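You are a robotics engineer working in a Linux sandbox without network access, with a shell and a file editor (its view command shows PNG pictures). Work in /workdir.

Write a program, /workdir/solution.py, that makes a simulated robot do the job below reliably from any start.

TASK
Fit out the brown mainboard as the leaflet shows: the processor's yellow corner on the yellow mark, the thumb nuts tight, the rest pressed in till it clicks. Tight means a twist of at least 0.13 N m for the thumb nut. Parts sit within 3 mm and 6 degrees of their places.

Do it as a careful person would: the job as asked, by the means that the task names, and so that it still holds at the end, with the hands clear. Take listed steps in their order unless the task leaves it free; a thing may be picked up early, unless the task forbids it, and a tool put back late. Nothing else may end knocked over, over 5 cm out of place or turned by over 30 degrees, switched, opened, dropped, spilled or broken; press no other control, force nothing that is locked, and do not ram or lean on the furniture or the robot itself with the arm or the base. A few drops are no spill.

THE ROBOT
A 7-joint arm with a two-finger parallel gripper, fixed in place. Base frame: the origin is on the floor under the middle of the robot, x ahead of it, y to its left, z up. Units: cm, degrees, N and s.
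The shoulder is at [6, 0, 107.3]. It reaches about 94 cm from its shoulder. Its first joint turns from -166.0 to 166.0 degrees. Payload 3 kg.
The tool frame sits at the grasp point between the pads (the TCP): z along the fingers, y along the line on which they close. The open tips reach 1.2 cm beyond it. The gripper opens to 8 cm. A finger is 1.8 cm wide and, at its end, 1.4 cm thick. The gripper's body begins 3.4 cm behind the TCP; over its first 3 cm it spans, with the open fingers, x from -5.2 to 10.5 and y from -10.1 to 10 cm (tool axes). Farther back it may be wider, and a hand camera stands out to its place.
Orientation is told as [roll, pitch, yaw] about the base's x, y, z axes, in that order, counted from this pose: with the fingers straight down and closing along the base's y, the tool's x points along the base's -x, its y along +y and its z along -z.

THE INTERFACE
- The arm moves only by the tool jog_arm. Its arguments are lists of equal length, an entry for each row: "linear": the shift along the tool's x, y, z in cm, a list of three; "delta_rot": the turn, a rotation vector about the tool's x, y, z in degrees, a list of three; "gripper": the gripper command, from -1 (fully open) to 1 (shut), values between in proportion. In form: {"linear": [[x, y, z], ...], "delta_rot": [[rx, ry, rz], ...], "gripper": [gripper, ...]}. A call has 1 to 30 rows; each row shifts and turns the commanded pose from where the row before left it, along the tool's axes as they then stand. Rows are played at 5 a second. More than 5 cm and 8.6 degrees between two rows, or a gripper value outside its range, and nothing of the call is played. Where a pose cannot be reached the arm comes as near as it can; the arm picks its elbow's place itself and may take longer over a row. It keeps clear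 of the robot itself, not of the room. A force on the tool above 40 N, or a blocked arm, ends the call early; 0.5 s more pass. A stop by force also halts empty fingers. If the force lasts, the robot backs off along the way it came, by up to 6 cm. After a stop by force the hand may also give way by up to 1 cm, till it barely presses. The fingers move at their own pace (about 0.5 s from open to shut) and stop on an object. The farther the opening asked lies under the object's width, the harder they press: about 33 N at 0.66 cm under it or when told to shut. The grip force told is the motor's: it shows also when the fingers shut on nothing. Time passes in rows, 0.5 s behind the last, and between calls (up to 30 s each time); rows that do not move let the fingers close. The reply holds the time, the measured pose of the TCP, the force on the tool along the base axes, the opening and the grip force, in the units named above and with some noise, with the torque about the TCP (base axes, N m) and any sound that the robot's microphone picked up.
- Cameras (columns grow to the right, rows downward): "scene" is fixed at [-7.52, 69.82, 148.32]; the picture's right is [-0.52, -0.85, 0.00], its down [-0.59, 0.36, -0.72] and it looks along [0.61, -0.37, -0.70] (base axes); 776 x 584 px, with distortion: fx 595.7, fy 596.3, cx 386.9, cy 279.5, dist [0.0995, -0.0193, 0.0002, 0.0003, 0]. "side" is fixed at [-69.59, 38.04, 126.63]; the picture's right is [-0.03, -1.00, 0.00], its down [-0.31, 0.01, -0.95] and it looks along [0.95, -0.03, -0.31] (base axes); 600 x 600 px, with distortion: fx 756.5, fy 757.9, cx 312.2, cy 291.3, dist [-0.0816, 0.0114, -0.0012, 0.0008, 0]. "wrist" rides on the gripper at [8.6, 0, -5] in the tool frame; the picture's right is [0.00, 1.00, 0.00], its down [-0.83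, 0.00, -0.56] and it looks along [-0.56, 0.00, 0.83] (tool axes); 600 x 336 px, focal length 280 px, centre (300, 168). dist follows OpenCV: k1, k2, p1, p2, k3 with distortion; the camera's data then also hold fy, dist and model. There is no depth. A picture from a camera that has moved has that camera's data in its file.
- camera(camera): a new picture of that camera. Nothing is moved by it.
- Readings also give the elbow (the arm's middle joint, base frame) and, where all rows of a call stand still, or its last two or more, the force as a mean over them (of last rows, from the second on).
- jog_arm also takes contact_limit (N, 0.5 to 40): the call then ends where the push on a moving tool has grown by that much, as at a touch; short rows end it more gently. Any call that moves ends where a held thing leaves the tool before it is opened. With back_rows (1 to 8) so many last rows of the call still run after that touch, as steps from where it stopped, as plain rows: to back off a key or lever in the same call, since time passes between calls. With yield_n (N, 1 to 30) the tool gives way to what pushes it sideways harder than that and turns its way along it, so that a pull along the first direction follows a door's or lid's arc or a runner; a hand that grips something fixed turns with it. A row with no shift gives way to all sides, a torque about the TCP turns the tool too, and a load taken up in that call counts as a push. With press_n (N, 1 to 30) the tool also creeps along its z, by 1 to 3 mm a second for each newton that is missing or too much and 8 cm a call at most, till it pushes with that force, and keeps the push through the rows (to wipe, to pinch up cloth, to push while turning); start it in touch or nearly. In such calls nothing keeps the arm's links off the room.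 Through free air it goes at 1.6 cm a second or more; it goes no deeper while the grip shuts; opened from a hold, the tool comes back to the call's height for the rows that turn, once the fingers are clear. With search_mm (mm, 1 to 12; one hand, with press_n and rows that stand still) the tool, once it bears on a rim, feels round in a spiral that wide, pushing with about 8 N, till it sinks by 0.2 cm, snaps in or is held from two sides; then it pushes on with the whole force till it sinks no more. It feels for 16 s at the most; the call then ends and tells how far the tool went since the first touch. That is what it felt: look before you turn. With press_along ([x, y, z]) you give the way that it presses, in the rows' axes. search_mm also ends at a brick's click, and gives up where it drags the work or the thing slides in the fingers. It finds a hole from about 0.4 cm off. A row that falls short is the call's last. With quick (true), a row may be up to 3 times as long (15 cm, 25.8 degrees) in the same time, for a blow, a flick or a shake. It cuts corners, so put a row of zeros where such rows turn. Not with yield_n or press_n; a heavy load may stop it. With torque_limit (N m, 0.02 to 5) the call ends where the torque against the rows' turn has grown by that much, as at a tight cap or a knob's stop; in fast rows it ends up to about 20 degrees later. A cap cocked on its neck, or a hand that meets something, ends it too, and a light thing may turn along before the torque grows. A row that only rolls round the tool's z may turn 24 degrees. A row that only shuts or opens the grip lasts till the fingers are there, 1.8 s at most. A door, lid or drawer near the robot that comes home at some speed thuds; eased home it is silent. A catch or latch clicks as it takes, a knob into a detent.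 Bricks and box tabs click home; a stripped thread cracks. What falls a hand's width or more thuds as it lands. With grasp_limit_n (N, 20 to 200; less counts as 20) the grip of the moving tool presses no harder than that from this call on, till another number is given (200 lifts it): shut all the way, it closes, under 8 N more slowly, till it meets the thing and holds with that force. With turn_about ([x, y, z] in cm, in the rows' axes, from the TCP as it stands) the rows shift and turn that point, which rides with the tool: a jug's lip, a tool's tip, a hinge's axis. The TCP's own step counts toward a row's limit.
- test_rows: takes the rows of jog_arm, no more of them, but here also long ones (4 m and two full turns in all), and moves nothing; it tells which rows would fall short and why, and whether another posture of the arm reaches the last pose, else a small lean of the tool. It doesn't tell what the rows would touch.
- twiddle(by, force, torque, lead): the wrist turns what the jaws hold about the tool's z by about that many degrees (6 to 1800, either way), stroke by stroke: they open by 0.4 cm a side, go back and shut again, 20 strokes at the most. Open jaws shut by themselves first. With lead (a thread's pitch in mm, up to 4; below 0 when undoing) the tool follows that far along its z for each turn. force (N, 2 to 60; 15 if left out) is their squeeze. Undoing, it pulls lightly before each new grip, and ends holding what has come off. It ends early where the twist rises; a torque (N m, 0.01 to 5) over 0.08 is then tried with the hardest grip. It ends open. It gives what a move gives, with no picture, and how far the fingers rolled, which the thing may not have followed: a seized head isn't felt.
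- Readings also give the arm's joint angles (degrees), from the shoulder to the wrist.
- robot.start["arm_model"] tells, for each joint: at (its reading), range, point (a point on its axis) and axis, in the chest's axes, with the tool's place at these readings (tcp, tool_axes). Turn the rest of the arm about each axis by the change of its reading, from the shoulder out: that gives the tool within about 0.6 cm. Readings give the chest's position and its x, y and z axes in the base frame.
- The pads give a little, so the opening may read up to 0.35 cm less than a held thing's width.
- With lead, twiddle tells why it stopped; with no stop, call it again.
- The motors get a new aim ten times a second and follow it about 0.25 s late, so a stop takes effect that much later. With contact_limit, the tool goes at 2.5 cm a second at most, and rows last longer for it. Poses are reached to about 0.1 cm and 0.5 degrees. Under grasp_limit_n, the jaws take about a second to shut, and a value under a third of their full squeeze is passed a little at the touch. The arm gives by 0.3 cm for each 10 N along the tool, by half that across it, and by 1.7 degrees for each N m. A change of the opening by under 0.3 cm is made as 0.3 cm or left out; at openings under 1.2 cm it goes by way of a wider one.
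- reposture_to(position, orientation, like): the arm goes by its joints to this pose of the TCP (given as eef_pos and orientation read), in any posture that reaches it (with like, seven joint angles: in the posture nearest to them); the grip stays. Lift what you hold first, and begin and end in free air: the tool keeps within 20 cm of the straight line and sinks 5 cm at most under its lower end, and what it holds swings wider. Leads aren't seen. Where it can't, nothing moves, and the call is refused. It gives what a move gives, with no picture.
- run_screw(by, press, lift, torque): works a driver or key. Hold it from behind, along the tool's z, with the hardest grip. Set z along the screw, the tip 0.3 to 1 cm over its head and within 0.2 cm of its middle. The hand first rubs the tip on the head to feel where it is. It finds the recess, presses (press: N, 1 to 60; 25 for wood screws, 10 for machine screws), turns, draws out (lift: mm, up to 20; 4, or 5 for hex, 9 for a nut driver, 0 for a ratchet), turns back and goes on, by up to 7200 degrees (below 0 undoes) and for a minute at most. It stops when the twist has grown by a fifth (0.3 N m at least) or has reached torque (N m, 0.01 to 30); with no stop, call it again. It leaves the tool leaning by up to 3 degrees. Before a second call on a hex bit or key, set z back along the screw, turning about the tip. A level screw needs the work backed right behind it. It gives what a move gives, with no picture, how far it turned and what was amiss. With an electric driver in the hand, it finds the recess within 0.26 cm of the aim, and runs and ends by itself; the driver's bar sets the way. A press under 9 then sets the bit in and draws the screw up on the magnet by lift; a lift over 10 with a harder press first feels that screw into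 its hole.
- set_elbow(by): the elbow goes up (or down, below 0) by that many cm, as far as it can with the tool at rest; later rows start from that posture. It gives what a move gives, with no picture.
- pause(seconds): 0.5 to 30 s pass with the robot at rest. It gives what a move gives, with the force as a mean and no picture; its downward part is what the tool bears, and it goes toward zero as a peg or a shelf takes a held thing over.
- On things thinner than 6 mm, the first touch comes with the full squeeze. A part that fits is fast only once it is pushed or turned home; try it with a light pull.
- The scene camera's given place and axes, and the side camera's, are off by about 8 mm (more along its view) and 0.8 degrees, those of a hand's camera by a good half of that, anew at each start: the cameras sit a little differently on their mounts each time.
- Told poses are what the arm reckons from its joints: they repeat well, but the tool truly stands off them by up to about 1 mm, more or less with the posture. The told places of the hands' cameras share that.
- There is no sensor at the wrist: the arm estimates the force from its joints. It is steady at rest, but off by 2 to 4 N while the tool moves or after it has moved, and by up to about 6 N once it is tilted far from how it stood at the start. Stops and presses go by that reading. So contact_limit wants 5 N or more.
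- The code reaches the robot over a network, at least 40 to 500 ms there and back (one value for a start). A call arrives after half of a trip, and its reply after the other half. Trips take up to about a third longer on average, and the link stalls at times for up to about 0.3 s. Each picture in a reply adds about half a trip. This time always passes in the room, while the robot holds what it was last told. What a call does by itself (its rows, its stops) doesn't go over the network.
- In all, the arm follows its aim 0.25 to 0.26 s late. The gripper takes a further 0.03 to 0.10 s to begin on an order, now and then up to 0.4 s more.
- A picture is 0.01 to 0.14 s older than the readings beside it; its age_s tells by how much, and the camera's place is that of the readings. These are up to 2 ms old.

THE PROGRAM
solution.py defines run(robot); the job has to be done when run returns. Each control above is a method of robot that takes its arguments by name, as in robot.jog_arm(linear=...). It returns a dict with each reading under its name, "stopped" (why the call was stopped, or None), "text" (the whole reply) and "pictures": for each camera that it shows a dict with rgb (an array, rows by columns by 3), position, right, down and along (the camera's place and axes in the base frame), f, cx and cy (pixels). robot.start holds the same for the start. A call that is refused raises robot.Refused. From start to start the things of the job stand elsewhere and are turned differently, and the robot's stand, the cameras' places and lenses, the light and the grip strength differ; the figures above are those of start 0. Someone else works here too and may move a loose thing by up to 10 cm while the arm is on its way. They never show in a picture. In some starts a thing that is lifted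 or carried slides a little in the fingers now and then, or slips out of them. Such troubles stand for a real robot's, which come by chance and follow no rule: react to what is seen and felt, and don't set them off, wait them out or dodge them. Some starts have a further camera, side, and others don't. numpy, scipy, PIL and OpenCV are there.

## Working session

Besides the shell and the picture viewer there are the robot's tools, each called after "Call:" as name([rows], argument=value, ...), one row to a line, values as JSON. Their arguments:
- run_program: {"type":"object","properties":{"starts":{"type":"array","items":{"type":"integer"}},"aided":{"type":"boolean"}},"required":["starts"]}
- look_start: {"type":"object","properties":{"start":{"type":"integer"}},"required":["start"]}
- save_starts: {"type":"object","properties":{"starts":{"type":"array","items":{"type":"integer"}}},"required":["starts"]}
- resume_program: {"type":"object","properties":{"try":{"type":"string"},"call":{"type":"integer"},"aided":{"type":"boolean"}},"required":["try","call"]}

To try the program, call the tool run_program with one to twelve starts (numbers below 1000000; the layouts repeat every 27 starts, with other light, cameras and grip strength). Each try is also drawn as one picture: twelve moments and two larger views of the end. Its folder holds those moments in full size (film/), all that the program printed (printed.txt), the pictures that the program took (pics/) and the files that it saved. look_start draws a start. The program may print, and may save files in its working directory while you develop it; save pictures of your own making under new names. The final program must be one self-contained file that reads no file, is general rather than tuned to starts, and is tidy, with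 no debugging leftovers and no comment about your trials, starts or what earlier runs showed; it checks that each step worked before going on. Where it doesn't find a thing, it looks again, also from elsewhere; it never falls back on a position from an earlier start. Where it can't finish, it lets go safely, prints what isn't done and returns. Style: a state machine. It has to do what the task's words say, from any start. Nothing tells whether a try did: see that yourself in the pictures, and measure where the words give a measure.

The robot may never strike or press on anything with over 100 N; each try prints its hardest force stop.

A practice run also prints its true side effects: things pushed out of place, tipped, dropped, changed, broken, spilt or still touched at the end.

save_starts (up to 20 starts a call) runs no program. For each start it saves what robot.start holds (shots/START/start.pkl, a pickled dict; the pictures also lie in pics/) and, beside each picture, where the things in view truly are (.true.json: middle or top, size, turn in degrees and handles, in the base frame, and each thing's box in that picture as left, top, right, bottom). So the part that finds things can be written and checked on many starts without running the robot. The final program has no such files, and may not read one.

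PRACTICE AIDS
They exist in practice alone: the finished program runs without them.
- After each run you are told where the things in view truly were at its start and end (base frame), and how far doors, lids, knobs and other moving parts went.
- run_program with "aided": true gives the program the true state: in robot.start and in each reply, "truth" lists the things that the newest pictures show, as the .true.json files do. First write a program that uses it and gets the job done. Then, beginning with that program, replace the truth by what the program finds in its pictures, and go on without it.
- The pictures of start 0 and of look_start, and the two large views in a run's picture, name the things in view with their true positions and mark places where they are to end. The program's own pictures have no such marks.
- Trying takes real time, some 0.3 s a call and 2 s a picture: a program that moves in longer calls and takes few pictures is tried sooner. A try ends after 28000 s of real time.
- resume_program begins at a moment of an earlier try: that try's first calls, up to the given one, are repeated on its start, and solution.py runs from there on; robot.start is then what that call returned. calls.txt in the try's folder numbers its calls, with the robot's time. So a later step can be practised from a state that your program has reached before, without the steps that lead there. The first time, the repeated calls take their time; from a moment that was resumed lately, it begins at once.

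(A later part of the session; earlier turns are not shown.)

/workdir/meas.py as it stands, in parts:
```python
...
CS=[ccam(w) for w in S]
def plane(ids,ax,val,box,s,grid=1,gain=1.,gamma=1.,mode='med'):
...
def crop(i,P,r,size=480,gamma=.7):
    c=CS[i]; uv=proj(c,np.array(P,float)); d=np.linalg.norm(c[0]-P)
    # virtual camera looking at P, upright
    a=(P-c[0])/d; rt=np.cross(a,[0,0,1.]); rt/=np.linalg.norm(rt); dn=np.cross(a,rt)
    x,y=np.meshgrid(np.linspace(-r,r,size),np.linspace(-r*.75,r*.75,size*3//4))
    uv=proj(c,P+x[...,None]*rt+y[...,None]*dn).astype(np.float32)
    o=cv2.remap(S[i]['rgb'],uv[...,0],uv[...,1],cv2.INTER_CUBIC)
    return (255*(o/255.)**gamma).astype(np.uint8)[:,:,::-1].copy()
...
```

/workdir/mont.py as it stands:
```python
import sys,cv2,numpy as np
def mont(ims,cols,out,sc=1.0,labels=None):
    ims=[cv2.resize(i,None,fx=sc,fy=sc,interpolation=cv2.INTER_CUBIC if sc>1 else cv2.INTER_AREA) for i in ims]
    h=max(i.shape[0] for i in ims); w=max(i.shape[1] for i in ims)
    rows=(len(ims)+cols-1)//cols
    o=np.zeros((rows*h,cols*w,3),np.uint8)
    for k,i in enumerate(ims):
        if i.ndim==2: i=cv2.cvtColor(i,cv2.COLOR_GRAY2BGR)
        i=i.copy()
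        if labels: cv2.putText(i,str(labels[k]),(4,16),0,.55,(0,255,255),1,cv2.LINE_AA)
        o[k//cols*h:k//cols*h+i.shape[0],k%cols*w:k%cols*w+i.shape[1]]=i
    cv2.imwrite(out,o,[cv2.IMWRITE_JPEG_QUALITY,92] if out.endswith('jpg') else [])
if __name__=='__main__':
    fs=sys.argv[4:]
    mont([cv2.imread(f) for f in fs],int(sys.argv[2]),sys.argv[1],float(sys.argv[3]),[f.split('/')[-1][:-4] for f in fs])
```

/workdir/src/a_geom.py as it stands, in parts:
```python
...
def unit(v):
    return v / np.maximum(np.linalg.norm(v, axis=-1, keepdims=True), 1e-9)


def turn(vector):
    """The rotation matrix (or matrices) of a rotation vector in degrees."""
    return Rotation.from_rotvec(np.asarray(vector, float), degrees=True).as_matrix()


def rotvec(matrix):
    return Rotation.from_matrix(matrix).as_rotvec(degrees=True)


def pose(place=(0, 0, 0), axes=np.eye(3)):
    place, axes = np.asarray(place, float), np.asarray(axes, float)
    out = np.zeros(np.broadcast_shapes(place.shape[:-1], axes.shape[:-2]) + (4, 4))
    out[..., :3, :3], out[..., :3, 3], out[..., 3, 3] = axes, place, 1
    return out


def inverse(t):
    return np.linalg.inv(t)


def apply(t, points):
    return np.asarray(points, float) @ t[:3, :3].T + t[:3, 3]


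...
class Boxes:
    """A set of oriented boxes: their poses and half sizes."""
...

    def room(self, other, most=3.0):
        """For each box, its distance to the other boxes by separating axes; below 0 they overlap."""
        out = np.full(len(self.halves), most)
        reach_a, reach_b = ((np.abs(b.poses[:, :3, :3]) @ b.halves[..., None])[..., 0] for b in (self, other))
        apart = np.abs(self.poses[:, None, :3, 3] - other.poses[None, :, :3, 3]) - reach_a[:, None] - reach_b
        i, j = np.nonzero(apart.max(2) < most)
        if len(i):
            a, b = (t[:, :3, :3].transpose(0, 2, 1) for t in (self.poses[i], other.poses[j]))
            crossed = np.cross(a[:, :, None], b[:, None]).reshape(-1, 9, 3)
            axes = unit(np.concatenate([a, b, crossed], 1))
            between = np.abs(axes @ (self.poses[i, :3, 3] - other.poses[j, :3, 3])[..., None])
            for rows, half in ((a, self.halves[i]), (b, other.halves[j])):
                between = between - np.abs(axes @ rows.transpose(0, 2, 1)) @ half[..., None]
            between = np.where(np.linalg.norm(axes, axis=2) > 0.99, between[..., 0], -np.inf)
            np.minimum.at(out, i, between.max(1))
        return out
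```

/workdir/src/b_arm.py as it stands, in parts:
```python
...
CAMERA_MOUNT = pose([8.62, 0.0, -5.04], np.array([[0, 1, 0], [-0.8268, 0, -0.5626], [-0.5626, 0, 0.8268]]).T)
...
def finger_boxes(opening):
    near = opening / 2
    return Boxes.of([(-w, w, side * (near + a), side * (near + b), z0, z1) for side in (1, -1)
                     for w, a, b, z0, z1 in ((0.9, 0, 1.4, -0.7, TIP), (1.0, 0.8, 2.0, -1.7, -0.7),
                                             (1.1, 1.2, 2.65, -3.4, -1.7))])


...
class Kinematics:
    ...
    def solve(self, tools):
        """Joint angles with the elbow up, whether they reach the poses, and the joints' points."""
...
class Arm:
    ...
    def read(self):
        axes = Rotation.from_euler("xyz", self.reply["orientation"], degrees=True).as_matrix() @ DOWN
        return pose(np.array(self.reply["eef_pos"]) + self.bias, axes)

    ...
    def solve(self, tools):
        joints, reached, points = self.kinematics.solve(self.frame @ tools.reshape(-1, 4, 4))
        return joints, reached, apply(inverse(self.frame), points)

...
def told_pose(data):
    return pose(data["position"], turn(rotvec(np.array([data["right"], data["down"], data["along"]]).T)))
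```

View /workdir/view/sv.jpg

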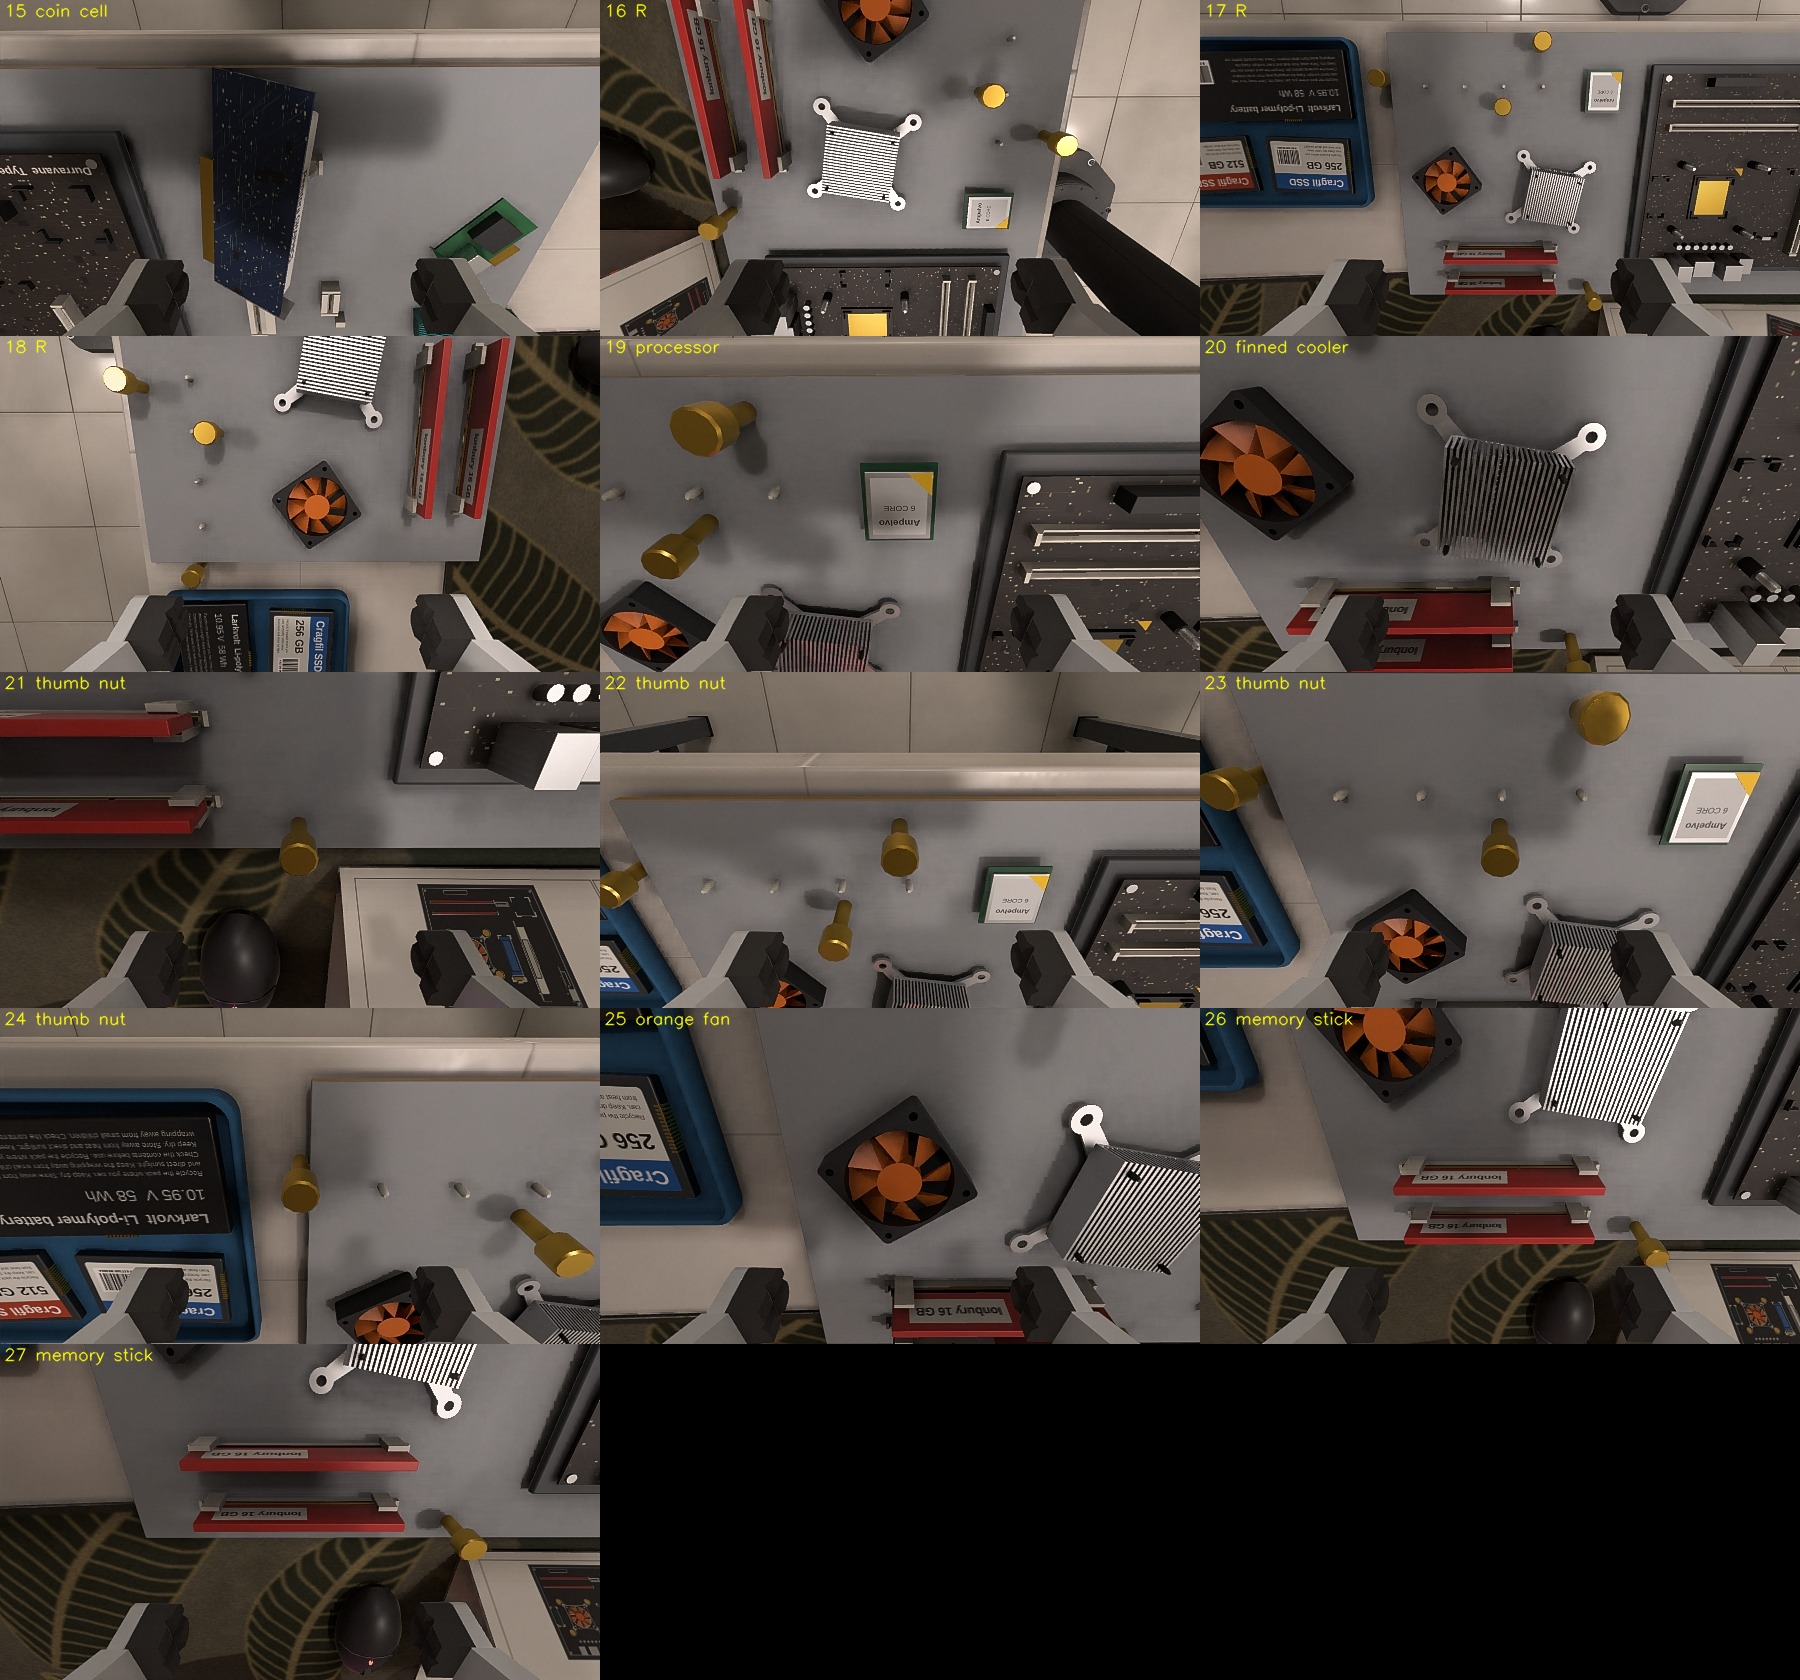

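```bash
cd /workdir && cat > src/c_vision.py <<'E'


# ---------------------------------------------------------------------------------------------
# Shapes and pictures
# ---------------------------------------------------------------------------------------------

# How the materials look once the grey mat is made neutral: red, green, blue.
COLOURS = {
    "black": (28, 28, 28), "brown": (56, 51, 48), "slate": (58, 59, 60), "metal": (130, 130, 130),
    "white": (170, 168, 160), "gold": (150, 115, 30), "orange": (150, 75, 25), "red": (130, 35, 35),
    "green": (32, 75, 45), "teal": (25, 85, 80), "blue": (35, 70, 125), "navy": (28, 36, 62),
}
NAMES = list(COLOURS)
UNKNOWN = -1


def shade(rgb):
    """Log brightness, and the log colour that is left without it."""
    logs = np.log(np.maximum(rgb, 0) + np.float32(8))
    light = logs.mean(-1)
    return light, logs - light[..., None]


LIGHTS, HUES = shade(np.array(list(COLOURS.values()), np.float32))
VIVID = np.linalg.norm(HUES, axis=1) > 0.2


def likeness(hue, colour):
    """From 0 to 1: how well log colours suit the materials with these numbers, whatever the light."""
    size = np.linalg.norm(HUES[colour], axis=-1)
    total = np.sum(hue * hue, -1)
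    along = np.sum(hue * HUES[colour], -1) / np.maximum(size, 1e-3)
    across = np.maximum(total - along ** 2, 0) / (0.04 + 0.22 * np.maximum(along, 0)) ** 2
    vivid = np.clip((along - 0.08 - 0.12 * size) / (0.25 * size + 1e-3), 0, 1) * np.exp(-across / 2)
    return np.where(VIVID[colour], vivid, np.exp(-total / 0.1))


@dataclass
class Solid:
    """A convex body between two polygons."""
    lower: np.ndarray
    upper: np.ndarray
    colour: str

    def at(self, t):
        return Solid(apply(t, self.lower), apply(t, self.upper), self.colour)


def prism(outline, z0, z1, colour):
    return Solid(*(np.c_[outline, np.full(len(outline), z)] for z in (z0, z1)), colour)


def block(x0, x1, y0, y1, z0, z1, colour):
    return prism([(x0, y0), (x1, y0), (x1, y1), (x0, y1)], z0, z1, colour)


def rod(x, y, radius, z0, z1, colour, sides=16):
    angles = np.linspace(0, 2 * np.pi, sides, endpoint=False)
    return prism(np.c_[x + radius * np.cos(angles), y + radius * np.sin(angles)], z0, z1, colour)


class Shape:
    """Coloured solids, with points along their edges."""

    def __init__(self, solids, spacing=0.2):
        self.solids, self.faces, self.firsts = solids, [], []
        normals, colours, edges = [], [], []
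        for solid in solids:
            low, up, first, n = solid.lower, solid.upper, len(self.faces), len(solid.lower)
            faces = [np.array([low[k - 1], low[k], up[k], up[k - 1]]) for k in range(n)] + [low, up]
            for face in faces:
                normal = unit(np.cross(face[1] - face[0], face[2] - face[1]))
                normals.append(normal * np.sign(normal @ (face.mean(0) - (low + up).mean(0) / 2)))
            for k in range(n):
                edges += [(low[k - 1], low[k], first + k, first + n), (up[k - 1], up[k], first + k, first + n + 1),
                          (low[k], up[k], first + k, first + (k + 1) % n)]
            self.firsts.append(first)
            self.faces += faces
            colours += [NAMES.index(solid.colour)] * len(faces)
        self.normals, self.colours = np.array(normals), np.array(colours)
        self.offsets = np.array([n @ face[0] for n, face in zip(self.normals, self.faces)])
        self.corners = np.concatenate(self.faces)
        a, b, *sides = (np.array(column) for column in zip(*edges))
        counts = np.maximum(1, np.round(np.linalg.norm(b - a, axis=1) / spacing)).astype(int)
        edge = np.repeat(np.arange(len(a)), counts)
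        share = np.concatenate([(np.arange(n) + 0.5) / n for n in counts])[:, None]
        points = a[edge] + share * (b - a)[edge]
        bare = ~self.contains(points, -0.01)
        self.points, self.tangents = points[bare], unit(b - a)[edge][bare]
        self.sides = np.array(sides).T[edge][bare]

    def contains(self, points, margin=0.0):
        return (np.maximum.reduceat(points @ self.normals.T - self.offsets, self.firsts, 1) < margin).any(1)

    def cast(self, origins, rays):
        """For each ray, how many of its lengths away it first meets the shape, and which face."""
        slope = (rays @ self.normals.T + 1e-9).astype(np.float32)
        t = (self.offsets - origins @ self.normals.T).astype(np.float32) / slope
        entering = np.where(slope < 0, t, -np.inf)
        near = np.maximum.reduceat(entering, self.firsts, 1)
        far = np.minimum.reduceat(np.where(slope > 0, t, np.inf), self.firsts, 1)
        first = np.where((near < far) & (near > 0), near, np.inf).min(1)
        return first, np.argmax(entering == first[:, None], 1)


class View:
    """A picture, white-balanced, with its camera's pose."""

    def __init__(self, data, camera, gains=(1, 1, 1), fingers=None):
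        self.image = data["rgb"].astype(np.float32) * np.array(gains, np.float32)
        self.pose, self.fingers = camera, fingers
        self.focus = np.array([data["f"], data.get("fy", data["f"])])
        self.centre = np.array([data["cx"], data["cy"]]) - 0.5
        self.distortion = data.get("dist")
        self.size = np.array(self.image.shape[1::-1])

    @property
    def eye(self):
        return self.pose[:3, 3]

    def project(self, points):
        local = (points - self.eye) @ self.pose[:3, :3]
        flat = local[..., :2] / np.maximum(local[..., 2:], 1e-3)
        if self.distortion is not None:
            square = np.minimum(np.sum(flat * flat, -1, keepdims=True), 1)
            flat = flat * (1 + self.distortion[0] * square + self.distortion[1] * square ** 2)
        return flat * self.focus + self.centre

    def rays(self, pixels):
        flat = (pixels - self.centre) / self.focus
        return np.concatenate([flat, np.ones_like(flat[..., :1])], -1) @ self.pose[:3, :3].T

    def on_level(self, pixels, height):
        rays = self.rays(pixels)
        return self.eye + rays * (height - self.eye[2]) / np.minimum(rays[..., 2:], -1e-3)

    def inside(self, pixels, border=3):
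        return np.all((pixels >= border) & (pixels <= self.size - 1 - border), -1)

    def sample(self, pixels, image=None):
        """The picture's values at a two-dimensional array of pixels."""
        return cv2.remap(self.image if image is None else image, pixels.astype(np.float32), None,
                         cv2.INTER_LINEAR, borderMode=cv2.BORDER_REPLICATE)

    def clear(self, points):
        """Which points are in the picture and not behind a finger."""
        seen = self.inside(self.project(points))
        if self.fingers is not None:
            seen &= self.fingers.cast(self.eye, points - self.eye) > 1
        return seen


def level_grid(middle, half, step):
    """Points of a level square, as rows along y and columns along x."""
    line = np.arange(-half, half + step / 2, step)
    return np.dstack([*np.meshgrid(line, line), np.zeros((len(line),) * 2)]) + middle


def trace_edges(shape, place, view, reach, blockers=None):
    """The shape's edge points that a view shows, their normals in the picture, and the three likeliest
    edges across each within `reach` pixels: their offsets and their scores."""
    eye = apply(inverse(place), view.eye)
    facing = (shape.normals @ eye > shape.offsets)[shape.sides]
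    sharp = np.sum(shape.normals[shape.sides[:, 0]] * shape.normals[shape.sides[:, 1]], 1) < 0.6
    points = apply(place, shape.points)
    k = np.flatnonzero((facing[:, 0] != facing[:, 1]) | (facing[:, 0] & sharp))
    k = k[view.clear(points[k])]
    if blockers is not None:
        k = k[blockers.cast(view.eye, points[k] - view.eye) > 0.995]
    k = k[shape.cast(eye, shape.points[k] - eye)[0] > 0.998]
    pixels = view.project(points[k])
    tangents = unit(view.project(points[k] + 0.05 * shape.tangents[k] @ place[:3, :3].T) - pixels)
    normals = tangents[:, ::-1] * [1, -1]
    beside = []
    for offset in (-2.0, -0.5, 0.5, 2.0):
        depth, face = shape.cast(eye, view.rays(pixels + offset * normals) @ place[:3, :3])
        beside.append((np.where(np.isfinite(depth), shape.colours[face], UNKNOWN), shape.normals[face]))
    (far_left, _), (left, left_normal), (right, right_normal), (far_right, _) = beside
    plain = (left == right) & ((left == UNKNOWN) | (np.sum(left_normal * right_normal, 1) > 0.8))
    keep = ~plain & (left == far_left) & (right == far_right)
    k, pixels, tangents, normals, left, right = (a[keep] for a in (k, pixels, tangents, normals, left, right))
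    if not len(k):
        return k, pixels, normals, np.zeros((0, 3)), np.zeros((0, 3))

    steps = np.arange(-reach - 2, reach + 2.1, 0.5)
    line = pixels[:, None] + steps[:, None] * normals[:, None]
    profile = sum(view.sample(line + along * tangents[:, None]) for along in (-1.2, 0, 1.2)) / 3
    slope = np.linalg.norm(profile[:, 4:-2] - profile[:, 2:-4], axis=2)
    before, here, after = slope[:, :-2], slope[:, 1:-1], slope[:, 2:]
    offsets = steps[4:-4] + 0.25 * (after - before) / np.maximum(2 * here - before - after, 1e-3)
    light, hue = shade(profile)
    rise = light[:, 7:-1] - light[:, 1:-7]
    contrast = np.sqrt(rise ** 2 + np.sum((hue[:, 7:-1] - hue[:, 1:-7]) ** 2, 2))
    scores = ((here >= before) & (here > after)) * contrast ** 2 / (contrast ** 2 + 0.15 ** 2)
    scores = scores * here / (here + 0.25 * here.max(1, keepdims=True) + 1e-3)
    for own, other, near, far in ((left, right, hue[:, :-8], hue[:, 8:]), (right, left, hue[:, 8:], hue[:, :-8])):
        known = (own != UNKNOWN)[:, None]
        scores *= np.where(known, 0.15 + 0.85 * likeness(near, own[:, None]), 1)
        scores *= np.where(known & (VIVID[own] & (own != other))[:, None], 1 - 0.8 * likeness(far, own[:, None]), 1)
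    expected = np.where((left != UNKNOWN) & (right != UNKNOWN), LIGHTS[right] - LIGHTS[left], 0)[:, None]
    scores *= np.where((np.abs(expected) > 0.7) & (expected * rise < 0), 0.1, 1)
    scores *= np.where(left == right, 0.5, 1)[:, None]
    best = np.argsort(-scores, 1)[:, :3]
    return k, pixels, normals, np.take_along_axis(offsets, best, 1), np.take_along_axis(scores, best, 1)


@dataclass
class Fit:
    pose: np.ndarray
    support: float                      # the share of the expected edge points that the pictures bear out
    count: int                          # how many were expected


def fit_edges(shape, place, views, slack, axes=np.eye(3), reaches=(8, 4, 2), blockers=None):
    """Moves a shape till its edges lie on those in the pictures. `slack` tells how far it may be off
    along and about the given axes."""
    total, support, count = np.zeros(6), 0.0, 0
    stiffness = np.diag(1 / np.square(slack, dtype=float))
    for reach in reaches:
        rates, offsets, scores = [], [], []
        for view in views:
            k, pixels, normals, found, score = trace_edges(shape, place, view, reach, blockers)
            points = apply(place, shape.points[k])
            moves = [np.broadcast_to(a, points.shape) for a in axes.T]
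            moves += [np.radians(np.cross(a, points - place[:3, 3])) for a in axes.T]
            rates.append(np.sum((view.project(points + 0.01 * np.array(moves)) - pixels) * normals, 2).T / 0.01)
            offsets.append(found)
            scores.append(score)
        rates, offsets, scores = (np.concatenate(a) for a in (rates, offsets, scores))
        change, count = np.zeros(6), len(rates)
        for spread in np.geomspace(0.6 * reach, max(0.2 * reach, 0.5), 12):
            weights = scores * np.exp(-0.5 * ((offsets - (rates @ change)[:, None]) / spread) ** 2)
            support = float(np.minimum(weights.sum(1) / 0.25, 1).sum()) / max(count, 1)
            weights /= (weights.sum(1, keepdims=True) + 0.15) * (1 + spread) ** 2
            change = np.linalg.solve(rates.T @ (rates * weights.sum(1, keepdims=True)) + stiffness,
                                     rates.T @ np.sum(weights * offsets, 1) - stiffness @ total)
        total += change
        place = pose(place[:3, 3] + axes @ change[:3], turn(axes @ change[3:]) @ place[:3, :3])
    return Fit(place, support, count)


def calibrate(views, middle):
    """Where the wrist camera truly sits in its told frame, and the height of the speckled board, from
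    spots of that board seen in several views. Also returns the spots' scatter."""
    grid, sift, found = level_grid(middle, 14, 0.05), cv2.SIFT_create(900, contrastThreshold=0.02), []
    for view in views:
        grey = view.sample(view.project(grid)).mean(2)
        grey = np.clip(grey * 70 / np.maximum(cv2.GaussianBlur(grey, (0, 0), 15), 5), 0, 255)
        keys, codes = sift.detectAndCompute(grey.astype(np.uint8), view.inside(view.project(grid)).astype(np.uint8))
        points = grid[0, 0] + 0.05 * np.array([(*key.pt, 0) for key in keys]).reshape(-1, 3) - [0.0125, 0.0125, 0]
        seen = view.clear(points)
        found.append((points[seen], codes[seen] if seen.any() else None))
    pairs = []
    for i, j in itertools.combinations(range(len(views)), 2):
        if min(len(found[i][0]), len(found[j][0])) < 12:
            continue
        matches = [m for m, n in cv2.BFMatcher().knnMatch(found[i][1], found[j][1], k=2) if m.distance < 0.8 * n.distance]
        a, b = found[i][0][[m.queryIdx for m in matches]], found[j][0][[m.trainIdx for m in matches]]
        near = np.linalg.norm(a - b, axis=1) < 4
        if near.sum() >= 12:
            agree = cv2.findHomography(a[near, :2], b[near, :2], cv2.RANSAC, 0.06)[1].ravel() > 0
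            if agree.sum() >= 10:
                pairs.append([(views[k], p[near][agree]) for k, p in ((i, a), (j, b))])
    if len(pairs) < len(views):
        return np.eye(4), middle[2], np.inf

    def misses(x):
        mount, out = pose(x[:3], turn(x[3:6])), []
        for pair in pairs:
            ends = []
            for view, points in pair:
                camera = view.pose @ mount
                rays = (points - view.eye) @ view.pose[:3, :3] @ camera[:3, :3].T
                ends.append(camera[:3, 3] + rays * (x[6] - camera[2, 3]) / rays[:, 2:])
            out.append((ends[0] - ends[1])[:, :2].ravel())
        return np.concatenate(out + [0.02 * x[:6]])

    best = least_squares(misses, np.r_[np.zeros(6), middle[2]], loss="soft_l1", f_scale=0.02)
    return pose(best.x[:3], turn(best.x[3:6])), best.x[6], 1.5 * np.median(np.abs(best.fun))
E
python - <<'E'
import re
p='/workdir/src/a_geom.py'; s=open(p).read()
s=s.replace('''    def room(self, other, most=3.0):''','''    def grown(self, by):
        return Boxes(self.poses, np.maximum(self.halves + by, 1e-3))

    def cast(self, origin, rays):
        """For each ray, how many of its lengths away it first meets a box."""
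        axes = self.poses[:, :3, :3]
        start = ((origin - self.poses[:, None, :3, 3]) @ axes).astype(np.float32)
        slope = (rays.reshape(-1, 3) @ axes + 1e-9).astype(np.float32)
        middle, half = -start / slope, self.halves[:, None].astype(np.float32) / np.abs(slope)
        near, far = (middle - half).max(2), (middle + half).min(2)
        return np.where((near < far) & (far > 0), near, np.inf).min(0, initial=np.inf).reshape(rays.shape[:-1])

    def room(self, other, most=3.0):''')
open(p,'w').write(s)
E
cat > dev.py <<'E'
import glob,pickle,time,sys,os
for f in sorted(glob.glob('/workdir/src/[a-y]_*.py')): exec(compile(open(f).read(),f,'exec'))
from mont import mont
np.set_printoptions(suppress=True,precision=3,linewidth=170)
def load(s):
    if s==5:
        S=pickle.load(open('runs/006_start5/shots.pkl','rb'))
        for d in S: d['tag']='cal'
        T=[]
        import json
        for c in ('scene','side','wrist'):
            if os.path.exists(f'shots/5/pics/000_{c}.true.json'):
                for t in json.load(open(f'shots/5/pics/000_{c}.true.json'))['things']:
                    if not any(t['centre']==q['centre'] for q in T): T.append(t)
        return dict(shots=S,frame=pose([50.55+.067,38.55-.067,74.96],turn(Z*-45)),truth=T)
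    f=sorted(glob.glob(f'runs/*_start{s}/survey.pkl'))[-1]
    D=pickle.load(open(f,'rb'))
    for d in D['shots']: d['rgb']=cv2.imdecode(d['rgb'],1)
    return D
def mkviews(D,frame,mount=np.eye(4),gains=(1,1,1)):
    V=[]
    for d in D['shots']:
        t=inverse(frame)@told_pose(d)
        v=View(d,t@mount,gains,finger_boxes(8).grown(.15).at(t@inverse(CAMERA_MOUNT))); v.tag=d['tag']; V.append(v)
    return V
STARTS=[5,0,1,2,3,7,12,13,17,18,22,24,26]
E
cat > t1.py <<'E'
from dev import *
C={}
for s in STARTS:
    D=load(s); V=mkviews(D,D['frame']); t=time.time()
    m,h,sc=calibrate(V[:5] if s!=5 else [V[i] for i in list(range(12))+[15,17,19,28,30,32,34]],np.array([0,0,0.]))
    m2,h2,sc2=calibrate(V[:5],np.array([1,-1,1.]))
    print(s,m[:3,3],rotvec(m[:3,:3]),round(h,3),round(sc,4),round(time.time()-t,1),'|',m2[:3,3]-m[:3,3],round(h2,3))
    C[s]=(m,h)
pickle.dump(C,open('cal.pkl','wb'))
E
python t1.py
```

```text
5 [-0.319 -0.415 -0.194] [-0.043  0.229  0.246] 0.021 0.026 4.8 | [ -3.169 -11.259  -9.165] 4.786
0 [-0.614  0.08   0.516] [-0.106 -0.263 -0.525] 0.03 0.0235 1.4 | [-0.001  0.008 -0.047] 0.032
1 [-0.104  0.202  0.44 ] [-0.135 -0.179 -0.071] -0.079 0.0272 1.5 | [0.    0.012 0.006] -0.073
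2 [0.069 0.195 0.326] [-0.271 -0.024  0.2  ] 0.024 0.0213 1.5 | [-0.009 -0.003  0.018] 0.017
3 [ 0.192 -0.08  -0.573] [ 0.144  0.596 -0.068] -0.112 0.0288 1.4 | [-0.018  0.003  0.01 ] -0.116
7 [ 0.007 -0.043 -0.486] [-0.428 -0.279  0.054] 0.01 0.0212 1.5 | [-0.023  0.029 -0.07 ] 0.016
12 [ 0.274 -0.373 -0.192] [-0.331  0.346  0.273] -0.026 0.0255 1.5 | [0.014 0.015 0.031] -0.012
13 [ 0.489 -0.495 -0.257] [-0.02   0.252 -0.558] 0.041 0.017 1.6 | [0.007 0.004 0.083] 0.051
17 [ 0.408 -0.308 -0.429] [ 0.295 -0.111  0.105] 0.003 0.0447 1.5 | [ 0.015 -0.    -0.033] 0.01
18 [-0.34  -0.2    0.233] [-0.198 -0.481  0.396] 0.043 0.0184 1.5 | [-0.024  0.029 -0.088] 0.056
22 [-0.053  0.057  0.165] [0.017 0.249 0.196] 0.011 0.0205 1.4 | [ 0.026 -0.014  0.068] 0.015
24 [ 0.067  0.07  -0.138] [-0.119  0.513  0.359] 0.01 0.025 1.6 | [-0.004  0.004 -0.058] 0.012
26 [-0.188  0.384 -0.195] [ 0.319 -0.167  0.172] 0.016 0.0221 1.5 | [-0.005  0.008  0.024] 0.028
```

```bash
cd /workdir && cat > t2.py <<'E'
from meas import *
ids=seen([0,0,75],14)
a=plane(list(range(15))+[15,16,17,18,19,20],2,75.0,(-14,14,-13,13),.02,gain=1.6,gamma=.7)
cv2.imwrite('view/a.jpg',a)
E
python t2.py
```

```text
(no output)
```

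View /workdir/view/a.jpg

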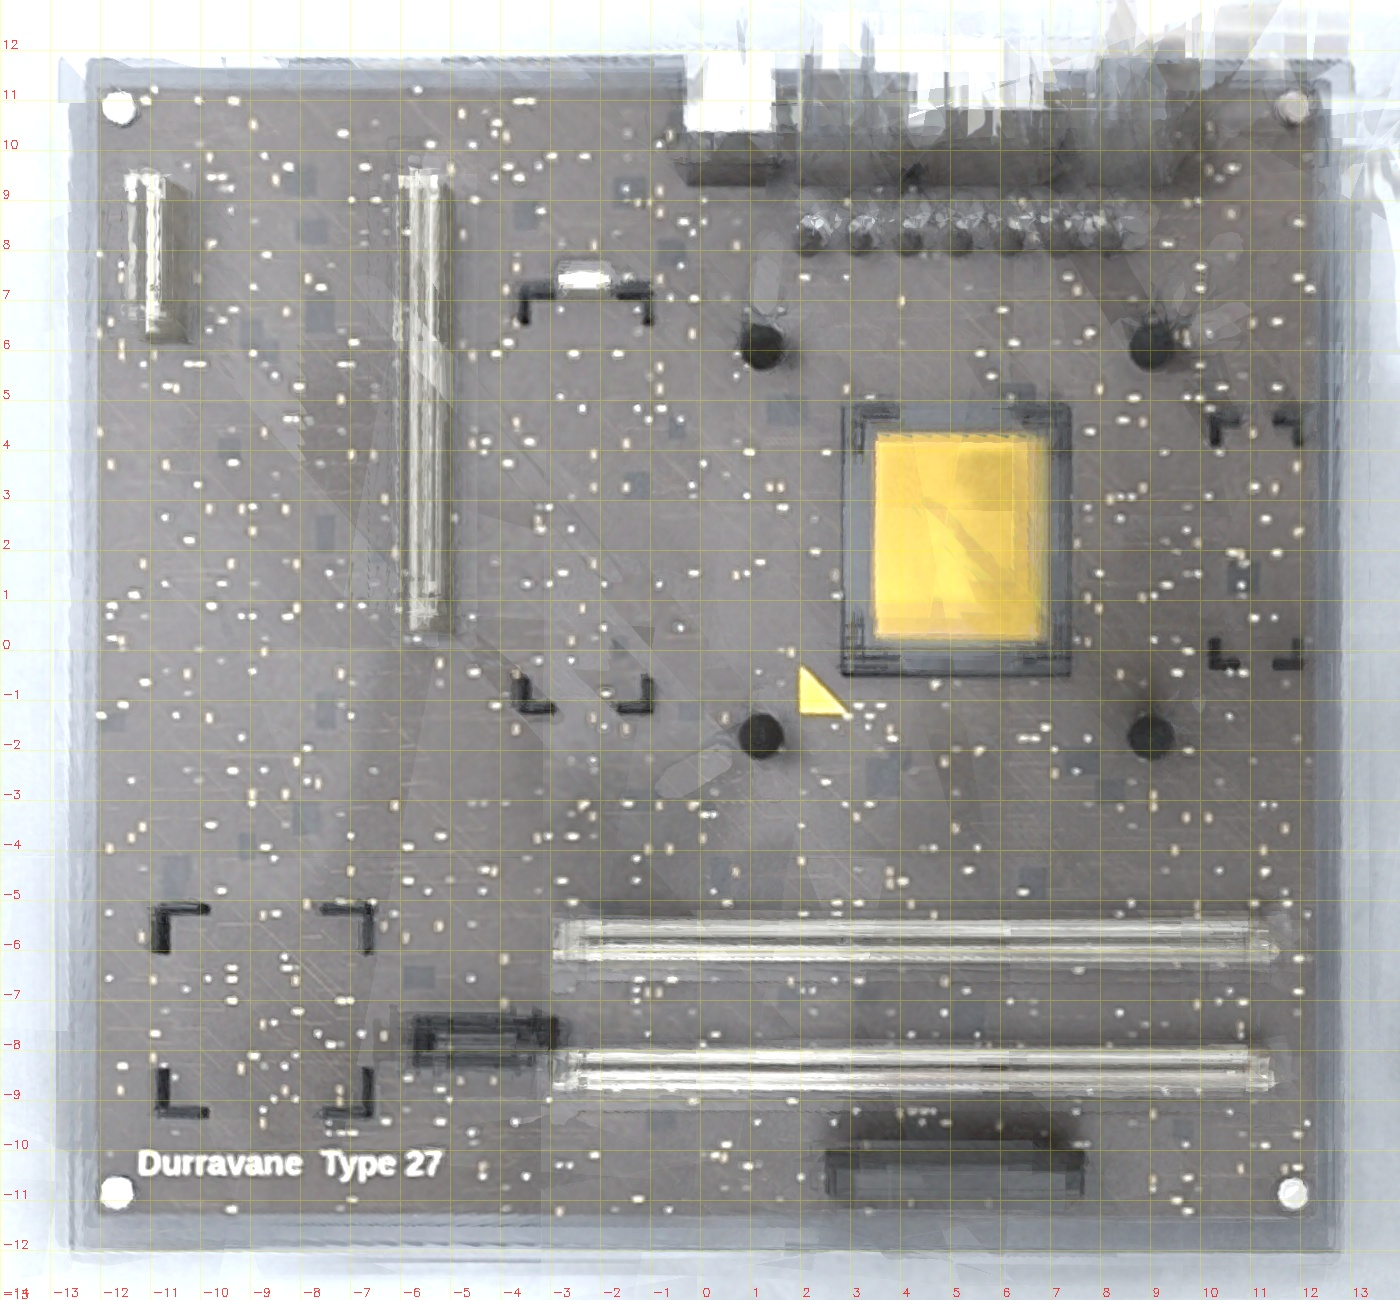

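```bash
cd /workdir && cat > t2.py <<'E'
from meas import *
import sys
def many(P,r,n=4):
    P=np.array(P,float); ids=seen(P,14); out=[]; dirs=[]
    for i in ids:
        d=(CS[i][0]-P); d/=np.linalg.norm(d)
        if all(d@e<.93 for e in dirs): dirs.append(d); out.append(i)
    out=(out+ids)[:n]
    return [crop(i,P,r,440) for i in out],[f'{i} {np.round(CS[i][0]-P)}' for i in out]
if __name__=='__main__':
    ims=[];L=[]
    for P,r in eval(sys.argv[1]):
        a,b=many(P,r); ims+=a; L+=b
    mont(ims,4,'view/a.jpg',1,L)
E
python - <<'E'
import sys; sys.path.insert(0,'/workdir')
import os; os.chdir('/workdir')
from dev import *
D=load(5)
for t in D['truth']: print(t['name'],apply(inverse(D['frame']),t['centre']),t['yaw']+45,t['size'])
E
python t2.py "[([-20,1,76.8],9),([-26,2,76.2],4.5),([29,9,75.2],8),([-23,-10,74.4],2.2)]"
```

```text
processor [17.936 -9.475 -0.56 ] 0.0 [3.8, 4.5, 0.4]
finned cooler [21.472  0.     0.04 ] 0.0 [9.2, 9.2, 3.2]
thumb nut [ 33.069 -12.304   0.34 ] 221.0 [1.8, 1.8, 3.8]
thumb nut [15.603 11.95   0.34 ] 31.0 [1.8, 1.8, 3.8]
thumb nut [34.341  5.657  0.34 ] 86.0 [1.8, 1.8, 3.8]
thumb nut [ 18.926 -15.981  -1.06 ] 200.0 [1.8, 1.8, 3.8]
orange fan [31.654 -0.707 -0.86 ] -56.0 [5.8, 5.8, 1.4]
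memory stick [28.897  9.263  0.24 ] 0.0 [13.3, 0.6, 3.6]
memory stick [28.967 13.294  0.24 ] 0.0 [13.3, 0.6, 3.6]
graphics card [-20.389   0.849   1.84 ] 0.0 [1.7, 14.7, 6.8]
network card [-26.258   2.333   1.24 ] 0.0 [1.5, 5.9, 5.6]
blue drive [-30.642  -0.778  -0.96 ] -8.0 [2.2, 8.0, 1.2]
square heat sink [-30.147 -12.304  -0.86 ] -85.0 [3.8, 3.8, 1.5]
narrow heat sink [-40.046   8.627  -0.56 ] -36.0 [1.4, 4.6, 2.0]
coin cell [-23.076 -10.041  -0.56 ] 0.0 [2.0, 0.3, 2.0]
```

View /workdir/view/a.jpg

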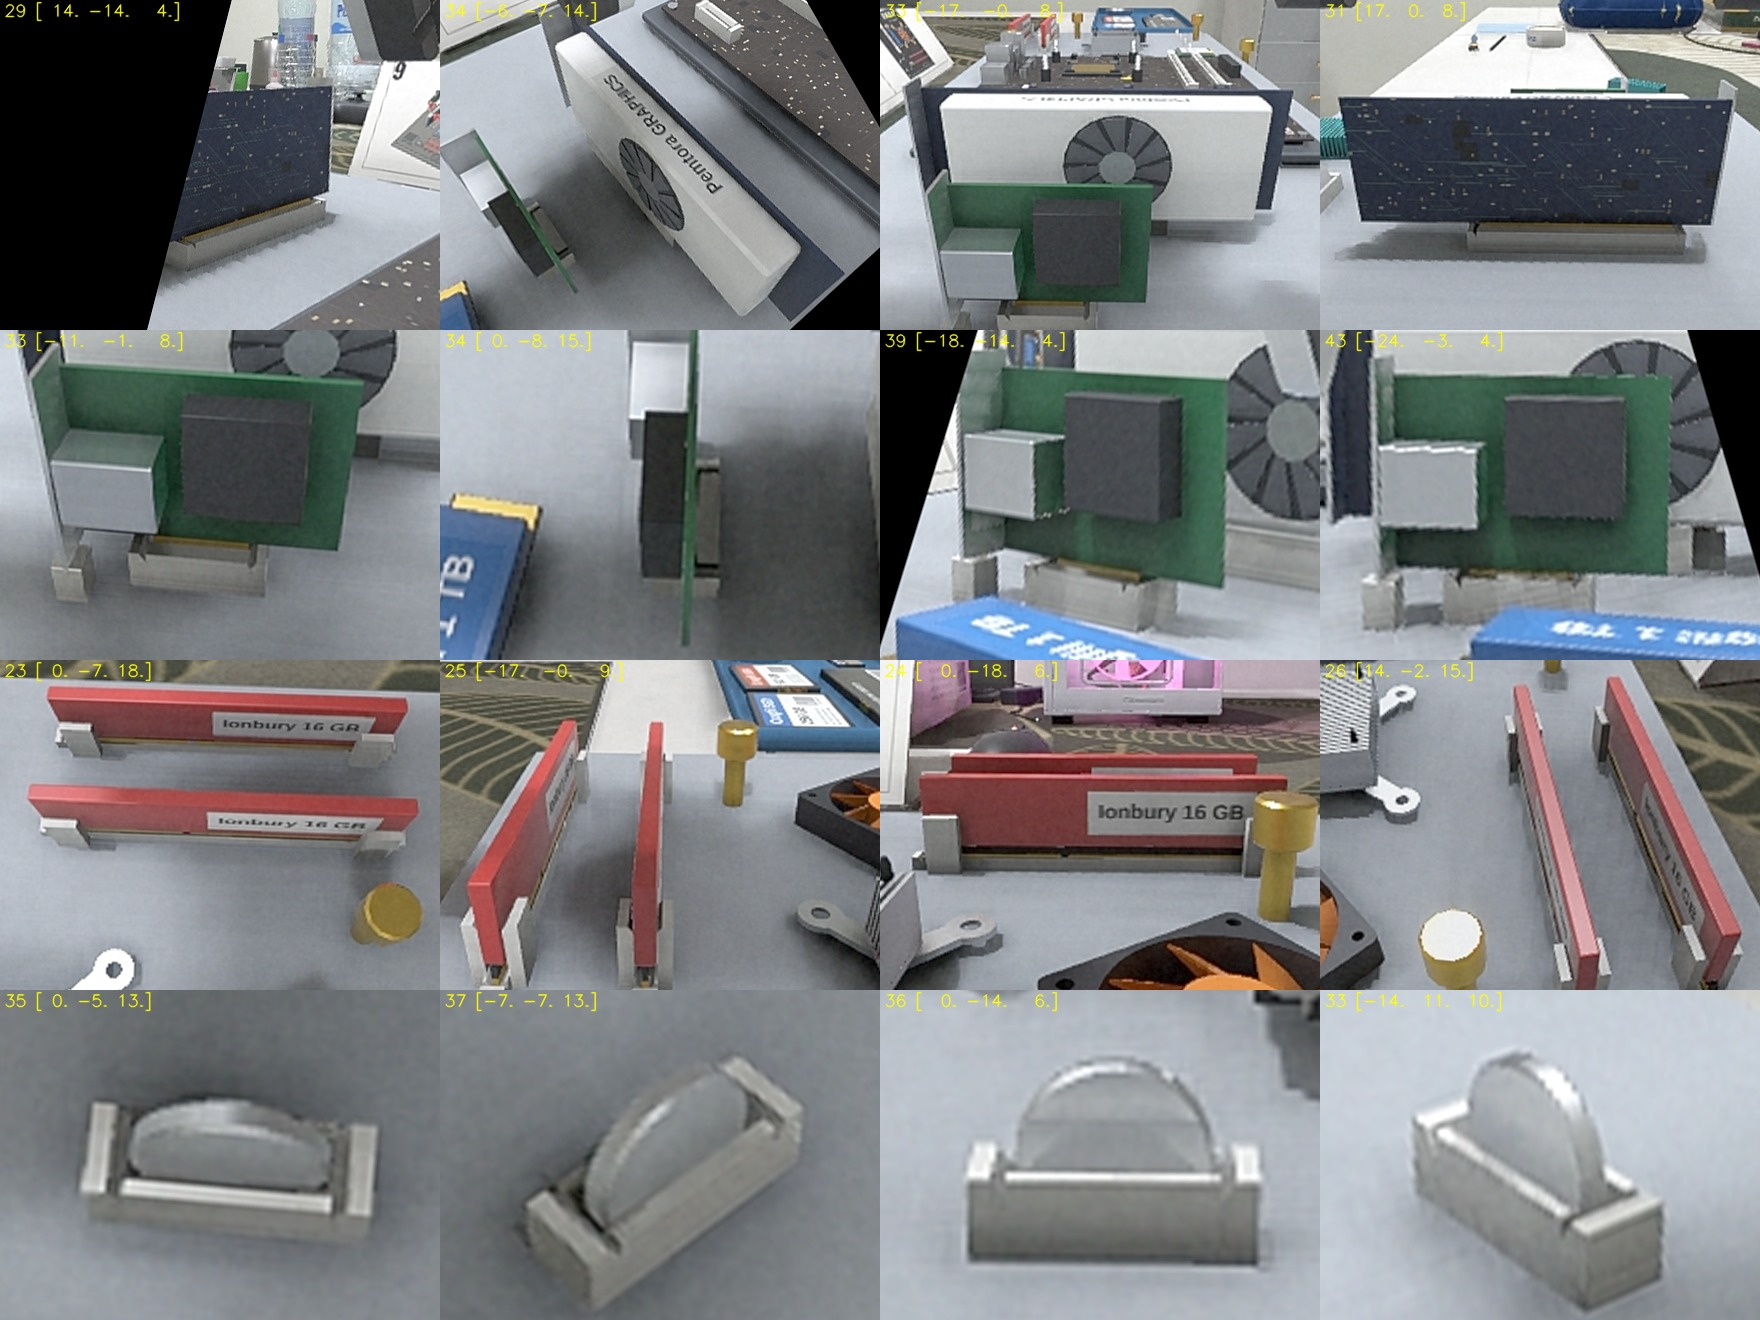

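```bash
cd /workdir && cat > t2.py <<'E'
from meas import *
ims=[plane([31],0,-19.5,(-8,10,72.5,81.5),.02,gamma=.7), plane([33],0,-21.1,(-8,10,72.5,81.5),.02,gamma=.7),
 plane([33],0,-25.6,(-2,7,73,80),.0155,gamma=.7), plane([39,43],0,-26.4,(-2,7,73,80),.0155,gamma=.7),
 plane([24],1,8.95,(21,37,72.5,78),.018,gamma=.7), plane([34],2,78.8,(-29,-18,0,8),.018,gamma=.7)]
mont(ims,2,'view/a.jpg',1)
E
python t2.py
```

```text
(no output)
```

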